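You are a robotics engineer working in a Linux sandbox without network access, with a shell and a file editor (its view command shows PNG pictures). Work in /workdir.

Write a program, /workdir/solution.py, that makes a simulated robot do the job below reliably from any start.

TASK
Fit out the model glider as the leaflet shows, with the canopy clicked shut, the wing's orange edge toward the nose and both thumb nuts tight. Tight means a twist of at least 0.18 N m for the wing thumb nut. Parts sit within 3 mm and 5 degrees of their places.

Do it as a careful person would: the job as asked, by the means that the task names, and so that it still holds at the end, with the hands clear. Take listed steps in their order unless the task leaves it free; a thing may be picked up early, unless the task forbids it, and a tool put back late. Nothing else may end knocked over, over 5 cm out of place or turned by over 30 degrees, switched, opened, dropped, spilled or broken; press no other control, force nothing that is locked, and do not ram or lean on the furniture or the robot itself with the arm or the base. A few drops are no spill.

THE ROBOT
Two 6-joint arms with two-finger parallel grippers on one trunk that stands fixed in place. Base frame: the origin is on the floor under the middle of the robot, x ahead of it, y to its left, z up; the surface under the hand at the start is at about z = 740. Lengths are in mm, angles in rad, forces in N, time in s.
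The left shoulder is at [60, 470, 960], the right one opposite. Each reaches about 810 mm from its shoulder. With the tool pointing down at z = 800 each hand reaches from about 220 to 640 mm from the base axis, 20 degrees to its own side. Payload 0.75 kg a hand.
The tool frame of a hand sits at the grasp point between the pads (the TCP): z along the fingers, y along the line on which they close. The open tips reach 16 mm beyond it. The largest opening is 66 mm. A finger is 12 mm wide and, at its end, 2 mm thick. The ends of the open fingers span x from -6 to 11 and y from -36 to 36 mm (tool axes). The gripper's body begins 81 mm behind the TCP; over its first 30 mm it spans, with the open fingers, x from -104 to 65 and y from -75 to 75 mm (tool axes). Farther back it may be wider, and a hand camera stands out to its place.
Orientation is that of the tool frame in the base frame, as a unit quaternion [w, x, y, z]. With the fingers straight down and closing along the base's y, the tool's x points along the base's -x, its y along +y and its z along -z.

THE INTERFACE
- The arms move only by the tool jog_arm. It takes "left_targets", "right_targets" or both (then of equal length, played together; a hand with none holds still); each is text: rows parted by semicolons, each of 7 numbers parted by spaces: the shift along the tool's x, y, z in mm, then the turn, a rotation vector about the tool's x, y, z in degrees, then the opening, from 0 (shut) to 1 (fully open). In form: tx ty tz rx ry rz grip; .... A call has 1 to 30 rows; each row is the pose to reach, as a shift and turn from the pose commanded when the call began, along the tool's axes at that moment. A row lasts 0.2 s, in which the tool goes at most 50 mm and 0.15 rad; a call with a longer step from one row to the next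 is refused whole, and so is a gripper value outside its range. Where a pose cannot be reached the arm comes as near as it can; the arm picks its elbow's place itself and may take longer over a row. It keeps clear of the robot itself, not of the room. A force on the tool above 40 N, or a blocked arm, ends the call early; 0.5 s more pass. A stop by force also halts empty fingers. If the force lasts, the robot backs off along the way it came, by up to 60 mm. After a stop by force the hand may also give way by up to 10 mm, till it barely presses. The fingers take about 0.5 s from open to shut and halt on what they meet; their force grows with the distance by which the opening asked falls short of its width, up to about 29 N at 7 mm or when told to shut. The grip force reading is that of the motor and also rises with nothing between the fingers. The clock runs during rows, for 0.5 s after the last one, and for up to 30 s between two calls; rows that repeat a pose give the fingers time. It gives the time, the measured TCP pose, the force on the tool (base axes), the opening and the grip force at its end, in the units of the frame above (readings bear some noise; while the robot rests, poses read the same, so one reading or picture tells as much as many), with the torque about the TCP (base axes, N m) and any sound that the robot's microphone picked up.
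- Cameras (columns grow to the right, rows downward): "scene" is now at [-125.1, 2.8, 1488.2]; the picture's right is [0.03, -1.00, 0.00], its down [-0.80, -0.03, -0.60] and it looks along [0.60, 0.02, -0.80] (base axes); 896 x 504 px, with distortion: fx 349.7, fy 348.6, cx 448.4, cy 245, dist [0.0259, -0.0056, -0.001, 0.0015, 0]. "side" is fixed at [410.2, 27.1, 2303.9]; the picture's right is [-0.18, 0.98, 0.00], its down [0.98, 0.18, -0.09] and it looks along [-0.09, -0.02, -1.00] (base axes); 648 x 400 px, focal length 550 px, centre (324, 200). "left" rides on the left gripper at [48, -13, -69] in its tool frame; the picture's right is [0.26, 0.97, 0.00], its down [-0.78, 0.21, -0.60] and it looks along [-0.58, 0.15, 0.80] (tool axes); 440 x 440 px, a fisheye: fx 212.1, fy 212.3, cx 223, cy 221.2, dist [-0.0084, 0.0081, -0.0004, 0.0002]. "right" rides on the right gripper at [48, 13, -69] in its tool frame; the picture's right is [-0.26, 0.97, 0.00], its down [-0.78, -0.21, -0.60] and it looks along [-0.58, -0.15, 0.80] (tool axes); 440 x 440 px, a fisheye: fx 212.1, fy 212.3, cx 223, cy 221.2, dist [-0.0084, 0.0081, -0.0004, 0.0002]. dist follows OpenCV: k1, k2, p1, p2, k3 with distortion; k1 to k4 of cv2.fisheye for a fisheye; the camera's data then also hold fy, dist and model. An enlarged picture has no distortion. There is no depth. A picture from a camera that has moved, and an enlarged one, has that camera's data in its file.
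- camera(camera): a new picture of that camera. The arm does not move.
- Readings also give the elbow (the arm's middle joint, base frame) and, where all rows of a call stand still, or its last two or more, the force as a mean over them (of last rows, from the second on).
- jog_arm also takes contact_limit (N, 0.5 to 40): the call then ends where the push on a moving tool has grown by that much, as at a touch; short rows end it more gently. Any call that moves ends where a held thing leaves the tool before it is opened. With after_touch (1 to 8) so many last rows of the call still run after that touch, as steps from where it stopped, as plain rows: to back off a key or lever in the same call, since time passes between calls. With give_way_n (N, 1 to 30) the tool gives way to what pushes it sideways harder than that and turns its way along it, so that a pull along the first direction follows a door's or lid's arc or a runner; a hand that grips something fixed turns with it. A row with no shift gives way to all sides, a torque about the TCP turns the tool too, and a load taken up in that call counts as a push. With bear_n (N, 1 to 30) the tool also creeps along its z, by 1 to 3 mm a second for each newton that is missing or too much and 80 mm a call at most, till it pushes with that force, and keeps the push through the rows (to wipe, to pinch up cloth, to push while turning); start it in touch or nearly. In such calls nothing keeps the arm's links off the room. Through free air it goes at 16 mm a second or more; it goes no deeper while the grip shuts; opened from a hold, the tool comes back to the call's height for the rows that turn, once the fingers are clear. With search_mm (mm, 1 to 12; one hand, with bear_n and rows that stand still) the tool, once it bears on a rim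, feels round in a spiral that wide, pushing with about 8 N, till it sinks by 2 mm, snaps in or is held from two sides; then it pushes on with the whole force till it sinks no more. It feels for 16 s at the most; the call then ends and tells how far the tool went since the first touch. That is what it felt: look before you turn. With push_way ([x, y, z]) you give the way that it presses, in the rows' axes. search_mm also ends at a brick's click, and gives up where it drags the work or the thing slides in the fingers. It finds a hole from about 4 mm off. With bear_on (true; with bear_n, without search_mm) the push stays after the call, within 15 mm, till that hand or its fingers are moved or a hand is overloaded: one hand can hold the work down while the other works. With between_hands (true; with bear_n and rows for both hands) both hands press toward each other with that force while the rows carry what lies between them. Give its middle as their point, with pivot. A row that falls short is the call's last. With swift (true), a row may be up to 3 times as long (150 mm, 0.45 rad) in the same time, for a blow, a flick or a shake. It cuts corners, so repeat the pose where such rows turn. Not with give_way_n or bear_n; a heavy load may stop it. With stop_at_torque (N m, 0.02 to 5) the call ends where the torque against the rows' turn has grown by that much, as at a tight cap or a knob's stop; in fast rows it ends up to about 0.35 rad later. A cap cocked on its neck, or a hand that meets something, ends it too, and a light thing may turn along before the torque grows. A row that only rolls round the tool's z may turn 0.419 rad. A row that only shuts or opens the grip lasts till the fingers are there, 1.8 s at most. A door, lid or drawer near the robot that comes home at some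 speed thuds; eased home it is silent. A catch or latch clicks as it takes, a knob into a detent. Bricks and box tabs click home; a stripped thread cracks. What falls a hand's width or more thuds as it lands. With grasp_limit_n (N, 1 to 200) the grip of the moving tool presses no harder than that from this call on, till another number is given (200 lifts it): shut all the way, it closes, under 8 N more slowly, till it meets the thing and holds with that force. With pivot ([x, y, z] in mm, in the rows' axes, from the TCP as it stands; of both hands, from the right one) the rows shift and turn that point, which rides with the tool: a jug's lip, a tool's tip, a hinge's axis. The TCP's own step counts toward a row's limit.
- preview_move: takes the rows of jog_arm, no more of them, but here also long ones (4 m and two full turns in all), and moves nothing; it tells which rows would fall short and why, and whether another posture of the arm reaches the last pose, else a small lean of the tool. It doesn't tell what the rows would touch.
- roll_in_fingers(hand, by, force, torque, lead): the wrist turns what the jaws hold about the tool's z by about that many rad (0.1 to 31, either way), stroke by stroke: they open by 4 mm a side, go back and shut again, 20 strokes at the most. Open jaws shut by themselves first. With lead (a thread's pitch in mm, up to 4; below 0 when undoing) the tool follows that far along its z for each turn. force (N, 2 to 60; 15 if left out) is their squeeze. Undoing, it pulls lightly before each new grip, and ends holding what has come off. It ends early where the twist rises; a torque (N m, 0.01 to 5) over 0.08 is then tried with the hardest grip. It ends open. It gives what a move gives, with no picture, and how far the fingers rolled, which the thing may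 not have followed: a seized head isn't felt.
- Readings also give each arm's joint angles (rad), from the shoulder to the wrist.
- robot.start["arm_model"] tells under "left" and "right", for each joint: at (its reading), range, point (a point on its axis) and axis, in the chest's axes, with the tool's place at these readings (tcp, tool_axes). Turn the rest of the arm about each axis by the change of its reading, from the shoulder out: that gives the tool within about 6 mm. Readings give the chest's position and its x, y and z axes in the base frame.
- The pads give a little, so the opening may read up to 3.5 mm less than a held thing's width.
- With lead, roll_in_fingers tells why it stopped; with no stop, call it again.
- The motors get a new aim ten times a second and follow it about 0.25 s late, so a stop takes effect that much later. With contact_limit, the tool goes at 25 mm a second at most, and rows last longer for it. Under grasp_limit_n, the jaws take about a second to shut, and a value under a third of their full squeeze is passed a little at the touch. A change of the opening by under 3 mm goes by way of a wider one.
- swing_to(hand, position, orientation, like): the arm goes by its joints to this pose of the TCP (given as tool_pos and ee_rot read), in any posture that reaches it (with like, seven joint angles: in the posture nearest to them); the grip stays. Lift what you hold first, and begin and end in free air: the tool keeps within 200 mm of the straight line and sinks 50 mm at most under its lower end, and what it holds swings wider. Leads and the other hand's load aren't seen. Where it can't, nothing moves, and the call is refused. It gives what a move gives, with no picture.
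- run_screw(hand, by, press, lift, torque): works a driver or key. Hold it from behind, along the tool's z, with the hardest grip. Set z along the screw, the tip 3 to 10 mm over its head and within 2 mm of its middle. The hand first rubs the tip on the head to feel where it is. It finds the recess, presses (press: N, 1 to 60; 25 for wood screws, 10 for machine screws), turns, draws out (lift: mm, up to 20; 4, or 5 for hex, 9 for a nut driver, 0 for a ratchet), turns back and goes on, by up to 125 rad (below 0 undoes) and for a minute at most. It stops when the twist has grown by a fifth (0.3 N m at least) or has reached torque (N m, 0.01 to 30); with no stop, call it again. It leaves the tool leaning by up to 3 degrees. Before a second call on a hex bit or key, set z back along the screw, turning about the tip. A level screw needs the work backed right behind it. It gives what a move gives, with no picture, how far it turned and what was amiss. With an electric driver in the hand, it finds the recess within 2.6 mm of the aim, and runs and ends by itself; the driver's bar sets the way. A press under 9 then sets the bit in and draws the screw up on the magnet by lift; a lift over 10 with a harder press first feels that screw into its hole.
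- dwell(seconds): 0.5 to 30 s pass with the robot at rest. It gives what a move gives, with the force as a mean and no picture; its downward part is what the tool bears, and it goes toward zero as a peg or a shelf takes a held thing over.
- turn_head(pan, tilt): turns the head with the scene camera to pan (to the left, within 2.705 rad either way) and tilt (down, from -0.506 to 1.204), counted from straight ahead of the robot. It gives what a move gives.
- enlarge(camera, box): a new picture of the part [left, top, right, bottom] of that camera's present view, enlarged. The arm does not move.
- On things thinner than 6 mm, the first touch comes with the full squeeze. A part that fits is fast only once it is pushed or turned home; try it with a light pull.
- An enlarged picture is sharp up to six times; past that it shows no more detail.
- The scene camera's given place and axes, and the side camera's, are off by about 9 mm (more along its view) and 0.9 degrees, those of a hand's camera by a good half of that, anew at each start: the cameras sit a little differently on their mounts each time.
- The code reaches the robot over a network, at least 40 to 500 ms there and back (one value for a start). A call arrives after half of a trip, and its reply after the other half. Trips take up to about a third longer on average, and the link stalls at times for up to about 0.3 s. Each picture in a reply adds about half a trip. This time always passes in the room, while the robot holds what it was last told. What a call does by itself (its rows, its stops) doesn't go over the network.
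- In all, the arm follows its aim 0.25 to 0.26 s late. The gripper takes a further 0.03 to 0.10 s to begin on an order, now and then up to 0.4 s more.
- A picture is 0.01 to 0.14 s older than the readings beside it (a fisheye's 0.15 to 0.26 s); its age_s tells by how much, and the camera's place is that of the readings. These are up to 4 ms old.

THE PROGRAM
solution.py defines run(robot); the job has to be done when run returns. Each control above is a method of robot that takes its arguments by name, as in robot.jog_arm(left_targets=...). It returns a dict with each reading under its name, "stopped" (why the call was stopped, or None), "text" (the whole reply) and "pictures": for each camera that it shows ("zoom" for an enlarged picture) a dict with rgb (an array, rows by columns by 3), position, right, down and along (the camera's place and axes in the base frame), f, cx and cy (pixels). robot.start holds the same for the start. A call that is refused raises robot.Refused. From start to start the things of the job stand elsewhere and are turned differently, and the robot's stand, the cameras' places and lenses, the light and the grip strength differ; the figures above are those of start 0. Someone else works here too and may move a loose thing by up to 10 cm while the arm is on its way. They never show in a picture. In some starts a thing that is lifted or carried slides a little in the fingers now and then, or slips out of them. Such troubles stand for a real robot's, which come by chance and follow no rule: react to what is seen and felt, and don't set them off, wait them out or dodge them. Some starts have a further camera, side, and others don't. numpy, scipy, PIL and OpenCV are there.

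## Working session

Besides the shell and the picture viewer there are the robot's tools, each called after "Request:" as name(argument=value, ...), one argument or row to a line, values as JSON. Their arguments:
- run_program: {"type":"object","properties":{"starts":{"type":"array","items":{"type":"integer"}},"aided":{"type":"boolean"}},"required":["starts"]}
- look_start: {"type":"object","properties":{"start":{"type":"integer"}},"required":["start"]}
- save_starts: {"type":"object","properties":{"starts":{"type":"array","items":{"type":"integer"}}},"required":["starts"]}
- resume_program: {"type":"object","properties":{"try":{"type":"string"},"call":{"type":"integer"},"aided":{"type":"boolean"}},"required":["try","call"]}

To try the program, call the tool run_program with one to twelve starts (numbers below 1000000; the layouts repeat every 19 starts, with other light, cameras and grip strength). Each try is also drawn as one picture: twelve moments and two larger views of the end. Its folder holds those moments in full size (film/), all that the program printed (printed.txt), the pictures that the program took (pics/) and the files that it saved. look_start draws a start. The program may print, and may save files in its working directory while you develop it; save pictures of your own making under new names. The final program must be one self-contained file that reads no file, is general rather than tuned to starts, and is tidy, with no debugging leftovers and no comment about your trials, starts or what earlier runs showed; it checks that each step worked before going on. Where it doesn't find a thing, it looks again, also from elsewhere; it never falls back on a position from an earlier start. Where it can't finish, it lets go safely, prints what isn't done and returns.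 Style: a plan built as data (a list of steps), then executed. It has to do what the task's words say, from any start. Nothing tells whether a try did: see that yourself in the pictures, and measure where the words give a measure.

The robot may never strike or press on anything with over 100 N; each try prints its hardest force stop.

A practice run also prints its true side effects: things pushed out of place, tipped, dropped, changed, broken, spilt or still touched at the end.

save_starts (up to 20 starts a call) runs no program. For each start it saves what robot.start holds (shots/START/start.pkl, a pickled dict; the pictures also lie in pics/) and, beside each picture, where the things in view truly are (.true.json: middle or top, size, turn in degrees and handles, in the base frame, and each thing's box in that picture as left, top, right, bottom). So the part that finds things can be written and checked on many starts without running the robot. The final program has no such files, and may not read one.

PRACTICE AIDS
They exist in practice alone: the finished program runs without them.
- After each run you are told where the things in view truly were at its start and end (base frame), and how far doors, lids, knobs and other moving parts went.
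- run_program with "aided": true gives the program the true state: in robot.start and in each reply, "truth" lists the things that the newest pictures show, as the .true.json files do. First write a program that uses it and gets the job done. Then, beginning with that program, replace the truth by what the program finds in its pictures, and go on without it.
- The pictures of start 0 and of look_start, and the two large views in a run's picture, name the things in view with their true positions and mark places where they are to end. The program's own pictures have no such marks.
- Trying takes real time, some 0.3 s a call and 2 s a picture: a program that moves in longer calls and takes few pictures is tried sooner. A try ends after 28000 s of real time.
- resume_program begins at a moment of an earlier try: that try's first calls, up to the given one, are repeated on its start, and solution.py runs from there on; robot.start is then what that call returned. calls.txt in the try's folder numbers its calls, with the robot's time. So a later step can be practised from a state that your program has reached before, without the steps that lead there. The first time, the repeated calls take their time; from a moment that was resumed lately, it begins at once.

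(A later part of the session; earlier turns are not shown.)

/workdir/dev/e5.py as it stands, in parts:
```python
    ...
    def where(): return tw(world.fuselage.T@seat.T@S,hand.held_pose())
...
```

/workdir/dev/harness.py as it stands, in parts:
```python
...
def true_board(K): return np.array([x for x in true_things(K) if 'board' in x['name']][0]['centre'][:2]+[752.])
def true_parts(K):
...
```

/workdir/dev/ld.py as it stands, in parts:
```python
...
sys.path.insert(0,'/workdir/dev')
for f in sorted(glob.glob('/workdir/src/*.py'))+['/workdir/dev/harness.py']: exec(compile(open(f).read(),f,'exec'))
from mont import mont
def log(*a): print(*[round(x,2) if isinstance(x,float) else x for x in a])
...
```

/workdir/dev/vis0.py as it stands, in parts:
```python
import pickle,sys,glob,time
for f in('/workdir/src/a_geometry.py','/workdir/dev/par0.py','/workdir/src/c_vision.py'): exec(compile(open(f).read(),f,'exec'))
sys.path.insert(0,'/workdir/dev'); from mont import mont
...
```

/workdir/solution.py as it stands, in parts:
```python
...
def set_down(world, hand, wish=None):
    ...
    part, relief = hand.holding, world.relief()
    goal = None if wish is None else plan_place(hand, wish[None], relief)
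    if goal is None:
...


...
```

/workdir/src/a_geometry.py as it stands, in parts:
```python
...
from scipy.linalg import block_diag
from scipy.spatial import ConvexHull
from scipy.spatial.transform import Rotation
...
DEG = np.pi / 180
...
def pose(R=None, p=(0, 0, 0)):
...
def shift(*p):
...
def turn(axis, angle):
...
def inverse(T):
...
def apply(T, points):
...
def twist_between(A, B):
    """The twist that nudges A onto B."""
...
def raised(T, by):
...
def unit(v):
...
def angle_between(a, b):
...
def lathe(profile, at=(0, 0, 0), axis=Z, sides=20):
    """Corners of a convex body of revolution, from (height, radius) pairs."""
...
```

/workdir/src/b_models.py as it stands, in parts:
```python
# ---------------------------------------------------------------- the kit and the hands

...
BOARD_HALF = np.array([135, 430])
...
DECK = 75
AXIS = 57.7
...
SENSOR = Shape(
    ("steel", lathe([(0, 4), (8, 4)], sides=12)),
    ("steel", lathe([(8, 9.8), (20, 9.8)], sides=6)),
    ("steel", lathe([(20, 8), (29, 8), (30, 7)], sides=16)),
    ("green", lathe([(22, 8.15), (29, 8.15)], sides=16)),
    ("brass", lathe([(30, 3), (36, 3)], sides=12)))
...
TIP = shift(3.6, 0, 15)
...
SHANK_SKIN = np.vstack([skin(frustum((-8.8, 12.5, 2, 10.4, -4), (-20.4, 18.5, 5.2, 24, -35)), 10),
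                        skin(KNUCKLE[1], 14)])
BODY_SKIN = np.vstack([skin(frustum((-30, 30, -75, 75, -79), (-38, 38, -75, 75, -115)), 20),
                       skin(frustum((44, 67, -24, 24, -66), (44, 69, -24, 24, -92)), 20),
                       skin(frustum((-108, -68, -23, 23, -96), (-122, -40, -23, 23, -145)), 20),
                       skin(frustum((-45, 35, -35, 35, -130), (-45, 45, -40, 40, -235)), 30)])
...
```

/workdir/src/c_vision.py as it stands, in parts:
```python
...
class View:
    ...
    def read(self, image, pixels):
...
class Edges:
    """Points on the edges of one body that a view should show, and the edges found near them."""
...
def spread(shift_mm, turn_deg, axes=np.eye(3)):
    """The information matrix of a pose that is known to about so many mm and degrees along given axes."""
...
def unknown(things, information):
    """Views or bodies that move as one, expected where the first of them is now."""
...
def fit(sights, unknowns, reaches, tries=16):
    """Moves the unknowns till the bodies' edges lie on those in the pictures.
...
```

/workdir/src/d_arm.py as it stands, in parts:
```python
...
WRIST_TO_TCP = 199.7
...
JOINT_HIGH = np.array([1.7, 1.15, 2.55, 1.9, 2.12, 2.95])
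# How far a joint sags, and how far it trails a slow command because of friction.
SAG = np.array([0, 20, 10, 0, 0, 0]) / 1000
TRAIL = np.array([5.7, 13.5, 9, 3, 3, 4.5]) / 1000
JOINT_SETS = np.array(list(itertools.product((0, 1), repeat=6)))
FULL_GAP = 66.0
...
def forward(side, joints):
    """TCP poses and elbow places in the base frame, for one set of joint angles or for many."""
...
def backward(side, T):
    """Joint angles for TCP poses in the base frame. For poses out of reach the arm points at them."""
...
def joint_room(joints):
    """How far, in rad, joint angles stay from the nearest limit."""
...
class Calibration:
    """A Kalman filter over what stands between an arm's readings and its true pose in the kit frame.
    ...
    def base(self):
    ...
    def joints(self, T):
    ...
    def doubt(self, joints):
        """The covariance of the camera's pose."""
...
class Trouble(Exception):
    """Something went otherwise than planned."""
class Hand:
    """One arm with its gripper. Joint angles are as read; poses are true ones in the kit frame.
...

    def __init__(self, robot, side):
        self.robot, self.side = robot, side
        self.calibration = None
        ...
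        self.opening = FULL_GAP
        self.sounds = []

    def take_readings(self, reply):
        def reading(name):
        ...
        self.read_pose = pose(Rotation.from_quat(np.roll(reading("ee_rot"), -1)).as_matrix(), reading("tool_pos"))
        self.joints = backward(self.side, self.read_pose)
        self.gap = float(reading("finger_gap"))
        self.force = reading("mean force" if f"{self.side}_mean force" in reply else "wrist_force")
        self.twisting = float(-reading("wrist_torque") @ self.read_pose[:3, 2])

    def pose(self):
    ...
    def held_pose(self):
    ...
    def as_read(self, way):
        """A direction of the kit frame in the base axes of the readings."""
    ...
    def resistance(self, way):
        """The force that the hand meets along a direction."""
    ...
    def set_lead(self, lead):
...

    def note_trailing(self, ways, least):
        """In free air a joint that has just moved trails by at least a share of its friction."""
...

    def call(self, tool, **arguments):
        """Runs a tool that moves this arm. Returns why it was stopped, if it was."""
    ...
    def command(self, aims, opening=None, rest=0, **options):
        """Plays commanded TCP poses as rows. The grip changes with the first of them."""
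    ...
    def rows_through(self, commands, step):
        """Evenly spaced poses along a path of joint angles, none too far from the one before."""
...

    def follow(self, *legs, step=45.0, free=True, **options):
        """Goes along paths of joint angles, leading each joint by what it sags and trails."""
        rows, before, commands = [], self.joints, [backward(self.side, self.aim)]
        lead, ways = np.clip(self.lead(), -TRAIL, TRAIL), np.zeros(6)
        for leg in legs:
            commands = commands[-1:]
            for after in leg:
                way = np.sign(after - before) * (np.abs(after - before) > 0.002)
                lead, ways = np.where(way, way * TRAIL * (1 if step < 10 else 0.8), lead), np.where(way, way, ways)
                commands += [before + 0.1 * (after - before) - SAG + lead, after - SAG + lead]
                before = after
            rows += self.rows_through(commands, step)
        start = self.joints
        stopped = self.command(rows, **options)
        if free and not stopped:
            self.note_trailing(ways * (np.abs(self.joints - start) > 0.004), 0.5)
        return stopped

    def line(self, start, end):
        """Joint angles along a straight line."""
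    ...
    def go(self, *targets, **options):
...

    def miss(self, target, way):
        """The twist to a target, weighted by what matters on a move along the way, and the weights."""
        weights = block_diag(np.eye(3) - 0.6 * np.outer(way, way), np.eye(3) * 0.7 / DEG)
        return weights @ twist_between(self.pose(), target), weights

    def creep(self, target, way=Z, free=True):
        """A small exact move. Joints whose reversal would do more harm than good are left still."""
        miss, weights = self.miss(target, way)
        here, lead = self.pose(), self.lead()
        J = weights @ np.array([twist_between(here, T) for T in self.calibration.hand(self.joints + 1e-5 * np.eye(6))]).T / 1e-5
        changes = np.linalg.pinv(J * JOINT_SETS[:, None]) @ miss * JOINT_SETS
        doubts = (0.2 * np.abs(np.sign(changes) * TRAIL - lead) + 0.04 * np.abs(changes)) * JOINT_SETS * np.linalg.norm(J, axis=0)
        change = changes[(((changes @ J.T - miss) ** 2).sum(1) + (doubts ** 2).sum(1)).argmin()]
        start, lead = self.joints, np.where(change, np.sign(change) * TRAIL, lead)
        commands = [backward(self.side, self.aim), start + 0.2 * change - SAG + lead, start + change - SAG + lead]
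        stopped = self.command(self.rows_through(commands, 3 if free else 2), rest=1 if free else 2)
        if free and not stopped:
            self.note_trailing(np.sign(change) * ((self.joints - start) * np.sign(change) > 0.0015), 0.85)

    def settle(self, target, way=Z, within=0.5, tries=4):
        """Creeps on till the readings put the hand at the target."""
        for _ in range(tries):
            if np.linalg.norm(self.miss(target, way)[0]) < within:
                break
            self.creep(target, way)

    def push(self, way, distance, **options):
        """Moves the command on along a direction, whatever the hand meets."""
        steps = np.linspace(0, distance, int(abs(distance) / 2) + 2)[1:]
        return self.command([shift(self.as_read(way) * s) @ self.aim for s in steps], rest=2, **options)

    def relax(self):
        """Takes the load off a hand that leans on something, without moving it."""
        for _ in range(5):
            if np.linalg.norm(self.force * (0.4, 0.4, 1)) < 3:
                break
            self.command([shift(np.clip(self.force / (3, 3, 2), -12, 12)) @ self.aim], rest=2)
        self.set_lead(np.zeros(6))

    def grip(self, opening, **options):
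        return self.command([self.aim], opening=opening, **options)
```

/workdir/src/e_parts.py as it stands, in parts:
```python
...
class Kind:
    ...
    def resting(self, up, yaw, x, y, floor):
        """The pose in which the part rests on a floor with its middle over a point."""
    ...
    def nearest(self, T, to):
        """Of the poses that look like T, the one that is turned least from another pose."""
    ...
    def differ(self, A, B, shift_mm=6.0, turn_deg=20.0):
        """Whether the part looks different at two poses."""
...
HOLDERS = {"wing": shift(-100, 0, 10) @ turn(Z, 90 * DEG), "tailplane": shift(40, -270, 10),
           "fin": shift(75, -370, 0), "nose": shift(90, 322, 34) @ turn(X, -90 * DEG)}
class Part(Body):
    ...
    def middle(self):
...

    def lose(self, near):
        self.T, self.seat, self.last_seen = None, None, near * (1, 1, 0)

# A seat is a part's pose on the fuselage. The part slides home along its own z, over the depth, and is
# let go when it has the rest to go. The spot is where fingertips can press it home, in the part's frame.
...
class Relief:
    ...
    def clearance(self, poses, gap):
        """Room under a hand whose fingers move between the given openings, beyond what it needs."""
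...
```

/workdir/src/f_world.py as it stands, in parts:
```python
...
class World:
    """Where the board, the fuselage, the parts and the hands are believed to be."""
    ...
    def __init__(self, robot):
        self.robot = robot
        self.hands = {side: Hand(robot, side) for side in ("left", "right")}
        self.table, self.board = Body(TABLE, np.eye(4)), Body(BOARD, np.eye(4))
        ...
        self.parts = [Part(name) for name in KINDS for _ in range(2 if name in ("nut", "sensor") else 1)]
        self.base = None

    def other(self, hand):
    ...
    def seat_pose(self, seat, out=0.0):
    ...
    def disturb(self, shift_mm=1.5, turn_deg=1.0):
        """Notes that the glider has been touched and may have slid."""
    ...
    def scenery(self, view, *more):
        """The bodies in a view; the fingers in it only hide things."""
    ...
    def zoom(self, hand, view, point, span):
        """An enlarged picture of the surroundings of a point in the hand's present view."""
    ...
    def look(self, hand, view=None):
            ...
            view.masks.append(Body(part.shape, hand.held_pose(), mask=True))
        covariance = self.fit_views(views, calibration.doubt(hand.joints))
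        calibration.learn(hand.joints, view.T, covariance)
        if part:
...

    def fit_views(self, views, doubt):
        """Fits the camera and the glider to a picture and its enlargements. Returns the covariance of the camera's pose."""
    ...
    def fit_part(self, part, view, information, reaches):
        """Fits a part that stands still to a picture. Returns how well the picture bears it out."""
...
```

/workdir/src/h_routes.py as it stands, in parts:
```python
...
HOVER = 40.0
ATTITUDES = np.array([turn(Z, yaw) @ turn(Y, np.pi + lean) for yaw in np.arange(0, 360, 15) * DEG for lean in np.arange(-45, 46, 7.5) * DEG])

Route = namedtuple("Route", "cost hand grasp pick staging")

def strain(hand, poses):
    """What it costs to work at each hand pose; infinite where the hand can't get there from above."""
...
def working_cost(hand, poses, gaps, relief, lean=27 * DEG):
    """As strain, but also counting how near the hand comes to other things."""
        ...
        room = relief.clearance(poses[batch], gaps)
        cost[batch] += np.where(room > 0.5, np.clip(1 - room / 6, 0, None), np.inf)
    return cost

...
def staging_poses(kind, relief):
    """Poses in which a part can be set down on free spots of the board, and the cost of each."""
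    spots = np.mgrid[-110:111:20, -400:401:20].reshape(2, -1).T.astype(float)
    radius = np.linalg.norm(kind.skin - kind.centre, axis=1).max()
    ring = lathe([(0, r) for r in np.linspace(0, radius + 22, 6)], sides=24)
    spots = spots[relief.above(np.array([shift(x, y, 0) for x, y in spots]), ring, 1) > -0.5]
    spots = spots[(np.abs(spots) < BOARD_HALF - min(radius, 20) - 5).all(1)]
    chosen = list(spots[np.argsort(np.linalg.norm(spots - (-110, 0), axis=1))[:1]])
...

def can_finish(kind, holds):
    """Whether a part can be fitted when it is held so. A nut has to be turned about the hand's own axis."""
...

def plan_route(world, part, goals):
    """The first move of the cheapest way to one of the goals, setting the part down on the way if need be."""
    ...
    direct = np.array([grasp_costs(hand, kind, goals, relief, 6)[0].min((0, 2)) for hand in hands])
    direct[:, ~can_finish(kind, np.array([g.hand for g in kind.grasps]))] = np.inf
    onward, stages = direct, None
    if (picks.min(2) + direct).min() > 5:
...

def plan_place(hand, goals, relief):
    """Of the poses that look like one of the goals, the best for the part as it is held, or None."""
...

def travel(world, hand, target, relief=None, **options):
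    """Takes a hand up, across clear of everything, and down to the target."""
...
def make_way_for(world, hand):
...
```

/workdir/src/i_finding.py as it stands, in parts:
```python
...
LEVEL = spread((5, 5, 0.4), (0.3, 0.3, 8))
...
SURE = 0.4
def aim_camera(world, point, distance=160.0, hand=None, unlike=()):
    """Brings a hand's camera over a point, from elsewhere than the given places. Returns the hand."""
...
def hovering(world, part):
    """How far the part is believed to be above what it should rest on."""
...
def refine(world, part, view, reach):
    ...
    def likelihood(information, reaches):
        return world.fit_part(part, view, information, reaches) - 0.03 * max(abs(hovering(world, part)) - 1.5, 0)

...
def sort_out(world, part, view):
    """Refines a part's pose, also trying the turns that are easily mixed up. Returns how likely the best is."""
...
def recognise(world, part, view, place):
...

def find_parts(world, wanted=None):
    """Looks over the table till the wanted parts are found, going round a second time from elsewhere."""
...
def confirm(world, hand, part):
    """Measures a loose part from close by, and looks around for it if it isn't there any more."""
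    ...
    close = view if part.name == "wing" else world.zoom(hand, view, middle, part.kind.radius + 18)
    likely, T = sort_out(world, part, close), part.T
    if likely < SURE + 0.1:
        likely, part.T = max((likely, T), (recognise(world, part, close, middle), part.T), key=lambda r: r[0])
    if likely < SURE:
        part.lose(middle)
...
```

View /workdir/w/m.png

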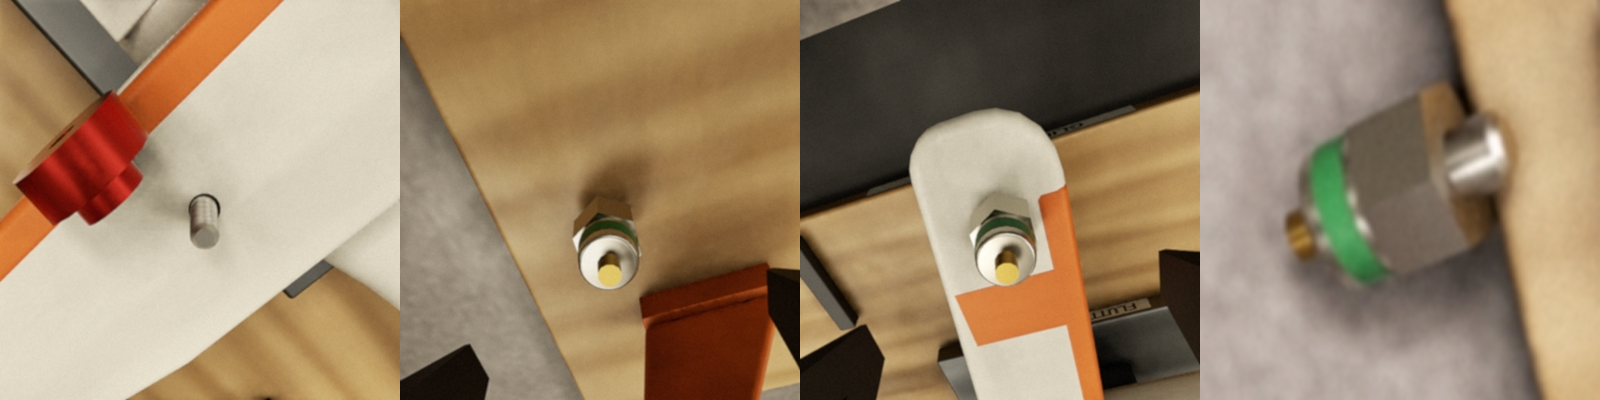

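```bash
cd /workdir; python3 - <<'E'
def sub(f,a,b,n=1):
    f='/workdir/src/'+f; s=open(f).read(); assert s.count(a)>=1,(f,a); open(f,'w').write(s.replace(a,b,n))
def between(f,a,b,new):
    f='/workdir/src/'+f; s=open(f).read(); i=s.index(a); j=s.index(b,i) if b else len(s); open(f,'w').write(s[:i]+new+s[j:])
sub('b_models.py','lathe([(0, 4), (8, 4)], sides=12)','lathe([(0, 3), (1, 4), (8, 4)], sides=12)')
sub('b_models.py','[(22, 8.15), (29, 8.15)]','[(22, 8.15), (27.5, 8.15)]')
sub('a_geometry.py','from scipy.spatial import ConvexHull','from scipy.spatial import ConvexHull, KDTree')
f='d_arm.py'
between(f,'# How far a joint sags','JOINT_SETS','''# How far a joint sags, how far it trails a slow command because of friction, and how its moves scatter.
SAG = np.array([0, 20, 10, 0, 0, 0]) / 1000
TRAIL = np.array([5.5, 12, 6.5, 2, 1.5, 4]) / 1000
SCATTER = np.array([1.4, 2, 2.8, 1.8, 2.2, 2.5]) / 1000
# Joints that keep still best when their command is in the middle of the friction's dead band.
CENTRED = np.array([True, False, True, False, False, False])
''')
sub(f,'''        self.joints = backward(self.side, self.read_pose)
        self.gap''','''        self.joints = np.delete(reading("joint angles"), 2)
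        self.joints[:3] = backward(self.side, pose(forward(self.side, self.joints)[0], self.read_pose[:3, 3]))[:3]
        self.gap''')
sub(f,'''        self.force = reading("mean force" if f"{self.side}_mean force" in reply else "wrist_force")
        self.twisting = float(-reading("wrist_torque") @ self.read_pose[:3, 2])
''','''        self.force = reading("mean force" if f"{self.side}_mean force" in reply else "wrist_force")
        self.torque = reading("wrist_torque")
''')
between(f,'    def note_trailing','    def call(','''    def note_trailing(self, planned, moved):
        """Corrects the aim after a move in free air, where the joints that moved trail as planned."""
        lead, followed = self.lead(), moved * np.sign(planned) > 0.0015
        expected = np.where(followed, planned, np.clip(lead, -TRAIL, TRAIL))
        trust = np.minimum(np.where(followed, 0.3, 0.6) + np.abs(moved).max() / 0.15, 1)
        self.set_lead(lead + trust * (expected - lead))

''')
between(f,'    def follow(','    def line(','''    def follow(self, *legs, step=45.0, free=True, **options):
        """Goes along paths of joint angles, leading each joint by what it sags and trails."""
        rows, before, commands = [], self.joints, [backward(self.side, self.aim)]
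        lead = np.clip(self.lead(), -TRAIL, TRAIL)
        for leg in legs:
            commands = commands[-1:]
            for after in leg:
                lead = np.where(np.abs(after - before) > 0.002, np.sign(after - before) * TRAIL * (1 if step < 10 else 0.8), lead)
                commands += [before + 0.1 * (after - before) - SAG + lead, after - SAG + lead]
                before = after
            rows += self.rows_through(commands, step)
        start = self.joints
        stopped = self.command(rows, **options)
        if free and not stopped:
            moved = np.abs(self.joints - start)
            self.note_trailing(lead, np.sign(lead) * moved * (moved > 0.004))
        return stopped

''')
between(f,'    def miss(',None,'''    def miss(self, target, way):
        """The twist to a target, weighted by what matters on a move along the way, and the weights."""
        along = np.outer(way, way)
        weights = block_diag(np.eye(3) - 0.6 * along, (0.4 * np.eye(3) + 0.3 * along) / DEG)
        return weights @ twist_between(self.pose(), target), weights

    def creep(self, target, way=Z, free=True):
        """A small exact move. Joints whose scatter would do more harm than good stay still. Tells whether any moved."""
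        miss, weights = self.miss(target, way)
        here, lead = self.pose(), self.lead()
        J = weights @ np.array([twist_between(here, T) for T in self.calibration.hand(self.joints + 1e-5 * np.eye(6))]).T / 1e-5
        changes = np.linalg.pinv(J * JOINT_SETS[:, None]) @ miss * JOINT_SETS
        doubts = (0.7 * SCATTER + 0.06 * np.abs(np.sign(changes) * TRAIL - lead) + 0.04 * np.abs(changes)) * JOINT_SETS
        change = changes[(((changes @ J.T - miss) ** 2).sum(1) + ((doubts * np.linalg.norm(J, axis=0)) ** 2).sum(1)).argmin()]
        if not change.any():
            return False
        start, lead = self.joints, np.where(change, np.sign(change) * TRAIL, lead * ~CENTRED)
        commands = [backward(self.side, self.aim), start + 0.2 * change - SAG + lead, start + change - SAG + lead]
        if not self.command(self.rows_through(commands, 3 if free else 2), rest=1 if free else 2) and free:
            self.note_trailing(lead, (self.joints - start) * (change != 0))
        return True

    def settle(self, target, way=Z, within=0.8, tries=3):
        """Creeps on till the readings put the hand at the target."""
        for _ in range(tries):
            if np.linalg.norm(self.miss(target, way)[0]) < within or not self.creep(target, way):
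                break

    def push(self, way, distance, **options):
        """Moves the command on along a direction, whatever the hand meets."""
        steps = np.linspace(0, distance, int(abs(distance) / 2) + 2)[1:]
        return self.command([shift(self.as_read(way) * s) @ self.aim for s in steps], rest=2, **options)

    def relax(self):
        """Takes the load off a hand that leans on something, without moving it."""
        self.command(self.rows_through([backward(self.side, self.aim), self.joints - SAG], 4), rest=1)

    def grip(self, opening, **options):
        return self.command([self.aim], opening=opening, **options)
''')
sub(f,'''    def __init__(self, robot, side):
        self.robot, self.side = robot, side''','''    def __init__(self, robot, side, sounds):
        self.robot, self.side, self.sounds = robot, side, sounds''')
sub(f,'''        self.sounds = []
''','')
f='f_world.py'
sub(f,'''        self.hands = {side: Hand(robot, side) for side in ("left", "right")}''','''        self.sounds = []
        self.hands = {side: Hand(robot, side, self.sounds) for side in ("left", "right")}''')
sub(f,'''        covariance = self.fit_views(views, calibration.doubt(hand.joints))
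''','''        covariance = self.track(views, calibration.doubt(hand.joints))
''')
sub(f,'''    def fit_views(self''','''    def glider_support(self, view):
        """How well a view bears out the glider's pose; None if it shows too little of the glider."""
        matches = np.concatenate([Edges(view, body, self.scenery(view)).matches() for body in self.glider()])
        return matches.mean() if len(matches) > 120 else None

    def track(self, views, doubt):
        """As fit_views, with a second and wider try if the glider doesn't seem to be where it was."""
        things, results = views + views[0].masks + self.glider(), []
        before, fuselage_doubt = [thing.T for thing in things], self.fuselage_doubt
        for handicap in (0, 0.1):
            covariance = self.fit_views(views, doubt)
            self.seen = self.glider_support(views[0])
            results.append(((self.seen or 0) - handicap, self.seen, covariance, self.fuselage_doubt, [thing.T for thing in things]))
            if self.seen is None or self.seen > 0.38:
                break
            self.fuselage_doubt = fuselage_doubt
            self.disturb(15, 6)
            for thing, T in zip(things, before):
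                thing.T = T
        _, self.seen, covariance, self.fuselage_doubt, poses = max(results, key=lambda r: r[0])
        for thing, T in zip(things, poses):
            thing.T = T
        return covariance

    def fit_views(self''')
sub(f,'''        self.base = None
''','''        self.base = self.seen = None
''')
f='e_parts.py'
between(f,'# A seat is','# ------','''# A seat is a part's pose on the fuselage. The part slides home along its own z, over the depth. It is let go
# when it has the rest to go, or else pushed on by the overrun. The spot is where fingertips can press it
# home, in the part's frame. The props are places where the other hand can hold the glider down meanwhile.
Seat = namedtuple("Seat", "name T depth rest overrun spot props", defaults=(0, 2, None, ()))


''')
sub(f,'''    def lose(self, near):''','''    def in_holder(self):
        return self.name in HOLDERS and not self.kind.differ(self.T, HOLDERS[self.name])

    def lose(self, near):''')
f='i_finding.py'
sub(f,'0.03 * max(abs(hovering(world, part)) - 1.5, 0)','0.03 * np.clip(abs(hovering(world, part)) - 1.5, 0, 6)')
sub(f,'''    likely, T = sort_out(world, part, close), part.T
    if likely < SURE + 0.1:
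        likely, part.T = max((likely, T), (recognise(world, part, close, middle), part.T), key=lambda r: r[0])
''','''    likely = world.fit_part(part, close, LEVEL, (20, 8, 3)) if part.in_holder() else sort_out(world, part, close)
    if likely < SURE + 0.1:
        likely, part.T = max((likely, part.T), (recognise(world, part, close, middle), part.T), key=lambda r: r[0])
''')
sub(f,'''def find_parts(''','''def find_glider(world):
    """Looks at the glider from above, and searches its surroundings if it has been moved."""
    view = world.look(aim_camera(world, apply(world.fuselage.T, (0, 0, 50))))
    if world.seen is not None and world.seen > 0.38:
        return
    glider, results = world.glider(), []
    before = [body.T for body in glider]
    for x, y in itertools.product(range(-105, 106, 35), repeat=2):
        for body, T in zip(glider, before):
            body.T = shift(x, y, 0) @ T
        fit([(view, glider[:1], world.scenery(view))], [unknown(glider, spread((20, 20, 0.03), (0.03, 0.03, 10)))], (35, 15, 6, 3), 6)
        results.append((world.glider_support(view) or 0, [body.T for body in glider]))
    support, poses = max(results, key=lambda r: r[0])
    for body, T in zip(glider, poses if support > 0.35 else before):
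        body.T = T
    world.disturb(3, 2)
    if support <= 0.35:
        raise Trouble("can't find the glider")


def find_parts(''')
f='h_routes.py'
between(f,'def can_finish','def plan_route','')
sub(f,'''    direct[:, ~can_finish(kind, np.array([g.hand for g in kind.grasps]))] = np.inf
''','')
sub(f,'''        cost[batch] += np.where(room > 0.5, np.clip(1 - room / 6, 0, None), np.inf)
''','''        hidden = relief.above(poses[batch], SIGHT_LINE, 2) < 0
        cost[batch] += np.where(room > 0.5, np.clip(1 - room / 6, 0, None) + hidden, np.inf)
''')
sub(f,'''Route = namedtuple''','''SIGHT_LINE = np.linspace((22, 0, -62), (44, 0, -124), 6)

Route = namedtuple''')
sub(f,'''    radius = np.linalg.norm(kind.skin - kind.centre, axis=1).max()
    ring = lathe([(0, r) for r in np.linspace(0, radius + 22, 6)], sides=24)
''','''    ring = lathe([(0, r) for r in np.linspace(0, kind.radius + 22, 6)], sides=24)
''')
sub(f,'min(radius, 20)','min(kind.radius, 20)')
sub(f,'''def travel(''','''def widest_opening(relief, T, width):
    """How far fingers at a pose may open round a thing without touching others."""
    openings = np.minimum(width + np.array([22, 16, 10]), FULL_GAP)
    return next((gap for gap in openings if relief.clearance(T[None], gap)[0] > 1), openings[-1])


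def bulk(hand, poses):
    """For each pose, points on the outside of the hand and its forearm."""
    points = np.vstack([BODY_SKIN[::2], SHANK_SKIN[::4], SHANK_SKIN[::4] * (1, -1, 1)])
    elbows = apply(hand.calibration.base(), forward(hand.side, hand.calibration.joints(poses))[1])
    forearms = np.linspace(poses[:, :3, 3] - (WRIST_TO_TCP + TIP[2, 3]) * poses[:, :3, 2], elbows, 10, axis=1)
    return np.hstack([points @ np.swapaxes(poses[:, :3, :3], 1, 2) + poses[:, None, :3, 3]]
                     + [forearms + 30 * side * axis for axis in (X, Y, Z) for side in (-1, 1)])


def crowding(hand, poses, other, others_poses):
    """What it costs a hand to be at each pose while the other one goes through its own poses."""
    apart = KDTree(bulk(other, others_poses).reshape(-1, 3)).query(bulk(hand, poses), distance_upper_bound=100)[0].min(1)
    return np.where(apart > 25, 3 * np.clip(1 - apart / 100, 0, None), np.inf)


def travel(''')
E
cat > src/j_skills.py <<'E'
# ---------------------------------------------------------------- picking up and setting down

def check_hold(hand):
    """Notes it if the part has left the fingers."""
    if hand.holding and hand.gap < max(2.0, 0.5 * hand.held_gap):
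        part, hand.holding = hand.holding, None
        part.lose(hand.pose()[:3, 3])
        raise Trouble(f"the {part.name} slipped out of the fingers")


def way_up(T):
    """The steepest direction in which fingers at a pose can leave a thing without brushing it."""
    return unit(Z - T[2, 1] * T[:3, 1])


def pick_up(world, part, route):
    """Takes a part into the hand. Tells whether it did; if not, the part is to be planned for anew."""
    hand, planned, width = route.hand, part.T, route.grasp.width
    make_way_for(world, hand)
    travel(world, hand, shift(HOVER * way_up(route.pick)) @ route.pick, opening=FULL_GAP, rest=1)
    if not confirm(world, hand, part) or part.kind.differ(part.T, planned, 12, 7):
        return False
    part.T = part.kind.nearest(part.T, planned)
    target = part.T @ inverse(planned) @ route.pick
    opening, up = widest_opening(world.relief(part), target, width), way_up(target)
    above = min(np.ptp(apply(part.T, part.shape.corners)[:, 2]) + 4, 28)
    if hand.go(shift(above * up) @ target, step=12, opening=opening, rest=1):
        raise Trouble(f"something is in the way above the {part.name}")
    hand.settle(shift(above * up) @ target, up, 1.8, 2)
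    if hand.go(shift(1.5 * up) @ target, step=7, rest=1):
        raise Trouble(f"something is in the way beside the {part.name}")
    world.look(hand)
    hand.settle(target, unit(target[:3, 1]), 1.0, 3)
    hand.grip(0)
    if not width - 5 < hand.gap < width + 3:
        hand.grip(opening)
        hand.go(shift(HOVER * up) @ hand.pose(), step=12)
        return False
    T, on_peg = hand.pose(), part.name == "nose" and apply(part.T, part.shape.corners)[:, 2].min() > 12
    hand.holding, hand.held_gap, part.seat = part, hand.gap, None
    # The fingers push the part to the middle between them.
    hand.hold = inverse(T) @ part.T
    hand.hold[1, 3] -= (inverse(T) @ target)[1, 3]
    if on_peg:
        hand.go(shift(30 * part.T[:3, 2]) @ T, step=5, free=False)
    hand.go(raised(hand.pose(), 30), step=10)
    check_hold(hand)
    return True


def let_go(world, hand):
    """Opens the fingers and draws them away."""
    opening = widest_opening(world.relief(), hand.pose(), hand.gap + 2)
    part, hand.holding = hand.holding, None
    part.T = hand.pose() @ hand.hold
    hand.grip(opening)
    hand.go(shift(45 * way_up(hand.pose())) @ hand.pose(), step=10)
    hand.grip(FULL_GAP)


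def set_down(world, hand, wish=None):
    """Puts the held part down on the board, as wished if that can be done."""
    part, relief = hand.holding, world.relief()
    world.look(hand)
    goal = None if wish is None else plan_place(hand, wish[None], relief)
    if goal is None:
        goal = plan_place(hand, *staging_poses(part.kind, relief), relief)
    if goal is None:
        raise Trouble(f"there is no way to put the {part.name} down")
    travel(world, hand, raised(goal, 25) @ inverse(hand.hold), rest=1)
    check_hold(hand)
    world.look(hand)
    hand.go(raised(goal, 4) @ inverse(hand.hold), step=7, rest=1)
    hand.settle(raised(goal, 2) @ inverse(hand.hold), X, 1.2, 2)
    hand.creep(raised(goal, -1) @ inverse(hand.hold), X, free=False)
    hand.relax()
    let_go(world, hand)
    part.T = goal


def fetch(world, seat):
    """Gets a part into a hand in such a way that it can go to its seat. Returns the hand."""
    for _ in range(12):
        goals = world.seat_pose(seat, seat.rest)[None]
        hand, staging = next((h for h in world.hands.values() if h.holding), None), None
        if not hand:
            loose = [part for part in world.parts if part.name == seat.name and not part.seat]
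            find_parts(world, loose)
            routes = [(route, part) for part in loose for route in [plan_route(world, part, goals)] if route]
            if not routes:
                raise Trouble(f"no hand can bring the {seat.name} to its place")
            route, part = min(routes, key=lambda r: r[0].cost)
            if not pick_up(world, part, route):
                continue
            hand, staging = route.hand, route.staging
        if staging is None and hand.holding.name == seat.name and plan_place(hand, goals, 0, world.relief()) is not None:
            return hand
        set_down(world, hand, staging)
    raise Trouble(f"can't get hold of the {seat.name}")


# ---------------------------------------------------------------- pressing with the fingertips

def press_on(world, points, hands, force, busy=None):
    """Presses shut fingertips on the best of some points of the glider. Returns the hand.

    Busy is the other hand with the poses that it needs.
    """
    relief, poses = world.relief(), np.vstack([shift(point) @ ATTITUDES for point in points])
    costs = np.array([working_cost(hand, raised(poses, 9), 0, relief) + 0.1 * np.abs(hand.calibration.joints(poses) - hand.joints).max(1)
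                      for hand in hands])
    if busy:
        some = np.isfinite(costs[0])
        costs[0, some] += np.maximum(*[crowding(hands[0], raised(poses[some], height), *busy) for height in (0, 45)]) if some.any() else 0
    if not np.isfinite(costs.min()):
        raise Trouble("no hand can reach the place to press on")
    number, attitude = np.unravel_index(costs.argmin(), costs.shape)
    hand, target = hands[number], inverse(world.fuselage.T) @ poses[attitude]
    if not busy:
        make_way_for(world, hand)
    travel(world, hand, raised(world.fuselage.T @ target, 25), relief, opening=0, rest=1)
    world.look(hand)
    hand.go(raised(world.fuselage.T @ target, 4), step=7, rest=1)
    hand.settle(raised(world.fuselage.T @ target, 3), within=2.0, tries=2)
    hand.creep(raised(world.fuselage.T @ target, -3), free=False)
    for _ in range(7):
        if hand.resistance(-Z) > force or hand.push(-Z, 4):
            break
    world.disturb()
    return hand


def lift_off(hand):
    hand.relax()
    hand.go(raised(hand.pose(), 40), step=10)
    hand.grip(FULL_GAP)


# ---------------------------------------------------------------- fitting

class Mating:
    """A held part on its way into a seat. Its progress is told by how far out of the seat it is."""

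    def __init__(self, world, hand, seat):
        self.world, self.hand, self.seat, self.part = world, hand, seat, hand.holding
        goal = world.seat_pose(seat, seat.rest)
        self.alike = inverse(goal) @ plan_place(hand, goal[None], 0, world.relief())

    def way(self):
        return self.world.seat_pose(self.seat)[:3, 2]

    def target(self, out):
        return self.world.seat_pose(self.seat, out) @ self.alike @ inverse(self.hand.hold)

    def offset(self):
        """Where the part is, in the axes of its seat."""
        return (inverse(self.world.seat_pose(self.seat)) @ self.hand.held_pose() @ inverse(self.alike))[:3, 3]

    def out(self):
        return self.offset()[2]

    def inside(self):
        return self.out() < self.seat.depth - 2.5 and np.linalg.norm(self.offset()[:2]) < 2.5

    def look(self):
        check_hold(self.hand)
        self.world.look(self.hand)

    def check_prospects(self):
        """Makes sure that the glider is in sight and that the part, as it is held now, can go in."""
        if self.world.seen is not None and self.world.seen < 0.22:
            raise Trouble("the glider isn't where it was")
        target = self.target(max(self.seat.rest, self.seat.depth - 5))
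        if (joint_room(self.hand.calibration.joints(target)) < -0.06 or self.hand.hold_support < 0.25
                or self.world.relief().clearance(target[None], self.hand.gap)[0] < -1.5):
            raise Trouble(f"the {self.part.name} has slid in the fingers")

    def approach(self):
        travel(self.world, self.hand, raised(self.target(self.seat.depth + 9), 12), rest=1)
        self.look()
        self.check_prospects()

    def line_up(self):
        """Brings the part up to the mouth of its seat, by sight."""
        hand = self.hand
        for _ in range(4):
            hand.go(self.target(self.seat.depth + 6), step=7, rest=1)
            hand.settle(self.target(self.seat.depth + 4), self.way(), 1.5, 1)
            self.look()
            self.check_prospects()
            if np.linalg.norm(hand.miss(self.target(self.seat.depth + 4), self.way())[0]) < 4.5:
                break
        hand.settle(self.target(self.seat.depth + 2), self.way(), 0.9, 4)

    def feel_for_mouth(self):
        way = self.hand.pose()[:3, :3].T @ -self.way()
        self.hand.command([self.hand.aim], rest=2, bear_n=5, search_mm=4, push_way=way.round(4).tolist())
        self.world.disturb()

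    def back_off(self):
        self.hand.go(shift(max(self.seat.depth + 8 - self.out(), 2) * self.way()) @ self.hand.pose(), step=5, rest=1)

    def enter(self):
        """Brings the part through the mouth of its seat: by sight, and by feel if that fails."""
        for _ in range(5):
            self.line_up()
            self.hand.creep(self.target(self.seat.depth - 5), self.way(), free=False)
            self.world.disturb(0.7, 0.4)
            self.look()
            if not self.inside():
                self.feel_for_mouth()
                self.look()
            if self.inside():
                return
            self.back_off()
        raise Trouble(f"the {self.part.name} won't go into its place")

    def push_home(self):
        """Pushes the part on till it is seen to be home, or till it goes no further."""
        hand, seat, way = self.hand, self.seat, self.way()
        for _ in range(3):
            start = self.out()
            for _ in range(4):
                if self.out() < seat.rest + 1 or hand.resistance(-way) > 18:
                    break
                hand.push(-way, min(self.out() - seat.rest, 10))
            if seat.overrun:
                hand.push(-way, seat.overrun)
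            self.world.disturb()
            self.look()
            if self.out() < seat.rest + 1.3 or self.out() > start - 0.7:
                break
        hand.relax()

    def release(self):
        let_go(self.world, self.hand)
        self.part.T, self.part.seat = self.world.seat_pose(self.seat) @ self.alike, self.seat
        self.world.disturb()


def insert(world, hand, seat):
    """Puts the held part into its seat, with the other hand holding the glider down if the seat asks for that."""
    mating, helper = Mating(world, hand, seat), None
    mating.approach()
    try:
        if seat.props:
            needed = np.array([mating.target(0), hand.pose(), raised(mating.target(0), 50)])
            helper = press_on(world, apply(world.fuselage.T, seat.props), [world.other(hand)], 17, (hand, needed))
        mating.enter()
        mating.push_home()
        mating.release()
    except Trouble:
        if hand.holding:
            mating.back_off()
        raise
    finally:
        if helper:
            lift_off(helper)


def measure_seating(world, hand, part):
    """Looks at a fitted part. Returns how well it is seen, and how far it is out of its seat, beside it and turned."""
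    view = world.look(hand)
    home, seat = part.T, part.seat
    close = world.zoom(hand, view, part.middle(), min(part.kind.radius + 18, 90))
    axes, results = world.seat_pose(seat), []
    for out in np.linspace(0, seat.depth, 4):
        part.T = shift(out * axes[:3, 2]) @ home
        support = world.fit_part(part, close, spread((0.5, 0.5, 3), (1.5, 1.5, 1), axes), (16, 6, 3))
        results.append((support, part.T))
    support, measured = max(results, key=lambda r: r[0])
    off, turned = twist_between(home @ shift(part.kind.centre), measured @ shift(part.kind.centre)).reshape(2, 3) @ axes[:3, :3]
    part.T = home
    return Seating(support, off[2], np.linalg.norm(off[:2]), np.linalg.norm(turned[:2] if part.kind.round else turned) / DEG, measured)


Seating = namedtuple("Seating", "support out beside turned T")


def canopy_is_shut(world):
    return [sound for sound in world.sounds if sound in ("snap", "pop")][-1:] == ["snap"]


def secure(world, hand, part):
    """Checks that a fitted part is home, and presses it home if it isn't."""
    seat = part.seat
    for presses_left in (2, 1, 0):
        seen = measure_seating(world, hand, part)
        in_line = seen.support > 0.3 and seen.beside < 2.5 and seen.turned < 8
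        home = seen.out < seat.rest + 1.5 if part.name == "nut" else seen.out < 1.5 and seen.turned < 4
        if in_line and home and (part.name != "canopy" or canopy_is_shut(world)):
            return
        if not in_line or not seat.spot or not presses_left:
            break
        hand = press_on(world, [apply(world.seat_pose(seat, max(seen.out, 0)), seat.spot)], list(world.hands.values()), 20 if part.name == "canopy" else 8)
        lift_off(hand)
    part.T, part.seat = seen.T, None
    if seen.support <= 0.3:
        part.lose(part.middle())
    raise Trouble(f"the {part.name} isn't in its place")


def occupant(world, seat):
    """The part in a seat, if there is one. A part that was lost close by may have dropped into it."""
    for part in world.parts:
        if part.seat is seat:
            return part
    home = world.seat_pose(seat)
    for part in world.parts:
        if part.name == seat.name and part.T is None and np.linalg.norm(part.last_seen[:2] - home[:2, 3]) < 60:
            hand = aim_camera(world, apply(home, part.kind.centre), 70)
            part.T, part.seat = world.seat_pose(seat), seat
            if measure_seating(world, hand, part).support > SURE:
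                return part
            part.lose(part.last_seen)
    return None


def fit_to_seat(world, seat):
    part = occupant(world, seat)
    if part:
        hand = aim_camera(world, part.middle(), 70)
    else:
        hand = fetch(world, seat)
        part = hand.holding
        insert(world, hand, seat)
    secure(world, hand, part)
E
cat > src/k_nuts.py <<'E'
# ---------------------------------------------------------------- tightening the nuts

STROKE_ANGLES = np.arange(0, 720, 7.5) * DEG
LONGEST_STROKE = 270 * DEG
NUT_WIDTH = 25.5
NUT_OPENING = 44.0


def plan_strokes(world, nut):
    """The hand, and its poses in the seat's frame, for the longest stroke that turns a nut clockwise."""
    relief, axes, options = world.relief(nut), world.seat_pose(nut.seat), []
    for hand, lean in itertools.product(world.hands.values(), np.arange(-42, 43, 6) * DEG):
        # The nut lies on the wrist's roll axis, which runs beside the middle of the fingertips.
        grips = np.array([shift(0, 0, 10) @ turn(Z, -a) @ turn(Y, np.pi + lean) @ shift(TIP[0, 3], 0, 0) for a in STROKE_ANGLES])
        good = np.isfinite(working_cost(hand, axes @ grips, (NUT_WIDTH, NUT_OPENING), relief))
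        good[1:] &= np.abs(np.diff(hand.calibration.joints(axes @ grips), axis=0)).max(1) < 0.5
        for run in np.split(np.arange(len(good)), np.flatnonzero(~good)):
            run = run[good[run]]
            spare = max(len(run) - 1 - round(LONGEST_STROKE / STROKE_ANGLES[1]), 0)
            run = run[spare // 2:len(run) - (spare + 1) // 2]
            if len(run) > 4:
                options.append((np.log(len(run)) - 2.5 * abs(lean) - 0.02 * strain(hand, axes @ grips[run]).mean(), hand, grips[run]))
    if not options:
        raise Trouble("no hand can turn the nut")
    return max(options, key=lambda o: o[0])[1:]
E
cat > src/l_plan.py <<'E'
# ---------------------------------------------------------------- the plan

SADDLE = ((0, -5, DECK),)
CANOPY_TOP = ((0, 65, DECK + 32), (0, 95, DECK + 32))
WING_MIDDLE = ((0, -5, DECK + 9),)

BLOCK_SEATS = [Seat(name, shift(0, y, DECK), 8, spot=(0, 0, 24)) for name, y in (("ballast", 132.5), ("battery", 96.5), ("logger", 58.5))]
CANOPY_SEAT = Seat("canopy", shift(0, 94.5, DECK), 8, overrun=9, spot=(0, 0, 32))
NOSE_SEAT = Seat("nose", shift(0, 172, AXIS) @ turn(X, -90 * DEG), 24, overrun=7, props=SADDLE)
TAILPLANE_SEAT = Seat("tailplane", shift(0, -153, DECK), 20, rest=3, overrun=0, spot=(0, 0, 8), props=CANOPY_TOP)
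FIN_SEAT = Seat("fin", shift(0, -153, DECK + 8), 12, overrun=3, props=CANOPY_TOP)
WING_SEAT = Seat("wing", shift(0, -5, DECK), 24, rest=10, overrun=0, spot=(0, 0, 9))
NUT_SEATS = [Seat("nut", shift(x, -5, DECK + 9), 15, rest=5, overrun=1) for x in (30, -30)]
SENSOR_SEATS = [Seat("sensor", shift(x, 3, DECK + 1), 8, props=CANOPY_TOP + WING_MIDDLE) for x in (152, -152)]


def recover(world):
    """Frees the hands after a step went wrong and makes sure of the glider's place."""
    for hand in world.hands.values():
        hand.relax()
        if hand.holding and hand.gap < max(2.0, 0.5 * hand.held_gap):
            hand.holding.lose(hand.pose()[:3, 3])
            hand.holding = None
        if not hand.holding:
            hand.grip(max(hand.opening, min(hand.gap + 12, FULL_GAP)))
        if hand.pose()[2, 3] < 130:
            hand.go(raised(hand.pose(), 35), step=10)
    for hand in world.hands.values():
        if hand.holding:
            make_way_for(world, hand)
            set_down(world, hand)
    world.disturb(5, 3)
    find_glider(world)
E
python3 - <<'E'
def sub(f,a,b,n=1):
    f='/workdir/src/'+f; s=open(f).read(); assert s.count(a)>=1,(f,a); open(f,'w').write(s.replace(a,b,n))
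s=open('/workdir/src/h_routes.py').read()
a=s.index('def plan_place'); b=s.index('def widest_opening')
s=s[:a]+'''def plan_place(hand, goals, costs, relief):
    """Of the poses that look like one of the goals, the best for the part as it is held, or None."""
    options = (goals[:, None] @ hand.holding.kind.symmetries).reshape(-1, 4, 4)
    cost = working_cost(hand, options @ inverse(hand.hold), (hand.gap, min(hand.gap + 5, FULL_GAP)), relief)
    cost += np.repeat(np.broadcast_to(costs, len(goals)), len(hand.holding.kind.symmetries))
    if not np.isfinite(cost).any():
        return None
    return options[(cost - 0.1 * np.einsum("nij,ij->n", options[:, :3, :3], hand.held_pose()[:3, :3])).argmin()]


'''+s[b:]
open('/workdir/src/h_routes.py','w').write(s)
sub('j_skills.py','plan_place(hand, wish[None], relief)','plan_place(hand, wish[None], 0, relief)')
E
cat > w/p1.py <<'E'
exec(open('/workdir/dev/ld.py').read())
# route costs in all layouts, from true (level) poses
SEQ=BLOCK_SEATS+[CANOPY_SEAT,NOSE_SEAT,TAILPLANE_SEAT,FIN_SEAT,WING_SEAT]+NUT_SEATS+SENSOR_SEATS
class R: pass
def setup(K):
    r=R(); r.start=pickle.load(open(f'/workdir/shots/{K}/start.pkl','rb')); w=World(r); w.base=shift(-true_board(K))
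    for s,h in w.hands.items(): h.calibration=Calibration(s,w.base,inverse(TIP)@h.given_mount)
    for t in true_parts(K):
        p=[p for p in w.parts if p.name==t.name and p.T is None][0]; p.T=t.T
        if t.tilt>45: p.T=p.kind.resting(-Z if t.tilt>150 else Y if p.name=='sensor' else X,0.4,*t.middle()[:2],0 if (np.abs(t.middle()[:2])<BOARD_HALF).all() else -12)
    for p in w.parts:
        if p.T is None: p.T=HOLDERS[p.name]
    return w
if __name__=='__main__':
  for K in map(int,sys.argv[1:]):
    w=setup(K); out=[]; t0=time.time()
    for seat in SEQ:
        loose=[p for p in w.parts if p.name==seat.name and not p.seat]
        rs=[(plan_route(w,p,w.seat_pose(seat,seat.rest)[None]),p) for p in loose]
        r,p=min(rs,key=lambda r:r[0].cost if r[0] else 1e9)
        out.append('%s:%s'%(seat.name[:3],'NONE%s'%p.middle()[:2].round() if r is None else '%.1f%s%s'%(r.cost,r.hand.side[0],'*'*(r.staging is not None))))
        p.T,p.seat=w.seat_pose(seat),seat
        if seat.name=='nut':
            h,g=plan_strokes(w,p); out[-1]+='(%s %d/%d)'%(h.side[0],(len(g)-1)*7.5,round(angle_between(g[0][:3,2],-Z)/DEG))
    print(K,' '.join(out),'%.0fs'%(time.time()-t0),flush=True)
E
(python3 w/p1.py 0 1 2 3 4 5 6 7 8 9 > w/o1.txt 2>&1 & python3 w/p1.py 10 11 12 13 14 15 16 17 18 > w/o2.txt 2>&1; wait); cat w/o1.txt w/o2.txt
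```

```text
0 bal:0.7l bat:0.3l log:1.0l can:0.0l nos:0.0l tai:0.2r fin:0.3r win:1.7r nut:0.2r(r 270/0) nut:0.2r(r 270/0) sen:1.5r sen:NONE[ 142. -482.] 6s
1 bal:3.5l bat:1.7l log:6.3l* can:1.1l nos:0.2l tai:0.2r fin:0.3r win:1.5r nut:0.2r(r 120/12) nut:0.2r(r 270/0) sen:2.9r sen:0.6r 5s
2 bal:0.3l bat:9.0l* log:0.7l can:0.0l nos:0.0l tai:0.2r fin:0.3r win:1.5r nut:0.1r(r 270/0) nut:8.9r*(r 270/0) sen:0.7r sen:0.7r 9s
3 bal:0.6l bat:1.0l log:1.8l can:0.4l nos:0.0l tai:0.2r fin:0.3r win:1.6r nut:0.0r(r 270/0) nut:0.2r(r 270/0) sen:1.6r sen:0.3r 3s
4 bal:6.5l* bat:0.3l log:0.5l can:0.0l nos:0.0l tai:0.2r fin:0.3r win:1.7r nut:0.0r(r 270/0) nut:0.3r(r 270/0) sen:1.5r sen:0.7r 5s
5 bal:0.7l bat:1.1l log:1.9l can:0.5l nos:0.0l tai:0.2r fin:0.3r win:1.5r nut:0.5r(r 82/18) nut:NONE[ 127. -145.](r 135/6) sen:6.5r sen:0.8r 8s
6 bal:0.3l bat:0.9l log:9.2l* can:0.0l nos:0.0l tai:0.2r fin:0.3r win:1.7r nut:0.2r(r 270/0) nut:16.0r*(r 270/0) sen:1.5r sen:0.3r 8s
7 bal:0.3l bat:9.2l* log:0.9l can:0.2l nos:0.0l tai:0.2r fin:0.3r win:1.6r nut:0.0r(r 270/0) nut:0.0r(r 270/0) sen:1.0r sen:0.7r 6s
8 bal:0.7l bat:1.5l log:0.3l can:0.0l nos:0.0l tai:0.2r fin:0.3r win:1.6r nut:0.2r(l 127/12) nut:0.2r(l 270/0) sen:2.0r sen:0.7r 3s
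9 bal:0.3l bat:0.3l log:0.5l can:0.0l nos:0.0l tai:0.5r fin:0.7r win:3.4l nut:1.8r(l 82/18) nut:1.0r(l 135/6) sen:8.6r* sen:0.8r 5s
10 bal:0.3l bat:0.9l log:0.3l can:0.0l nos:0.0l tai:0.2r fin:0.3r win:1.7l nut:0.5r(l 270/0) nut:0.8r(l 270/0) sen:3.0r sen:0.4r 3s
11 bal:0.3l bat:0.6l log:4.0l* can:0.2l nos:0.0l tai:0.2r fin:0.3r win:1.6r nut:0.0r(r 270/0) nut:0.7r(r 270/0) sen:1.0r sen:NONE[ -61. -478.] 8s
12 bal:0.5l bat:0.7l log:0.6l can:0.0l nos:0.0l tai:0.2r fin:0.3r win:1.5r nut:0.2r(r 270/0) nut:0.6r(r 270/0) sen:0.7r sen:1.0r 3s
13 bal:0.3l bat:0.3l log:0.5l can:0.2l nos:0.0l tai:0.2r fin:0.3r win:1.7r nut:0.0r(r 270/0) nut:8.9r*(r 270/0) sen:1.5r sen:0.6r 5s
14 bal:0.4l bat:0.6l log:1.2l can:0.2l nos:0.0l tai:0.3r fin:0.4r win:1.8r nut:1.0r(r 75/30) nut:0.7r(r 97/18) sen:NONE[ 170. -271.] sen:0.5r 5s
15 bal:2.1l bat:0.4l log:9.4l* can:0.0l nos:0.0l tai:0.2r fin:0.3r win:1.7r nut:0.4r(r 270/0) nut:7.7r*(r 270/0) sen:1.5r sen:0.3r 9s
16 bal:0.3l bat:8.5l* log:0.7l can:0.0l nos:0.0l tai:0.3r fin:0.3r win:2.1l nut:1.8r(l 135/12) nut:0.8r(l 270/0) sen:6.9r* sen:0.6r 10s
17 bal:0.3l bat:0.3l log:6.2l* can:0.2l nos:0.0l tai:0.2r fin:0.3r win:1.7r nut:0.0r(r 270/0) nut:0.2r(r 270/0) sen:1.5r sen:NONE[ -98. -443.] 8s
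18 bal:0.3l bat:0.7l log:0.6l can:0.0l nos:0.0l tai:0.2r fin:0.3r win:1.5r nut:0.0r(r 270/0) nut:0.4r(r 270/0) sen:0.6r sen:0.8r 4s
```

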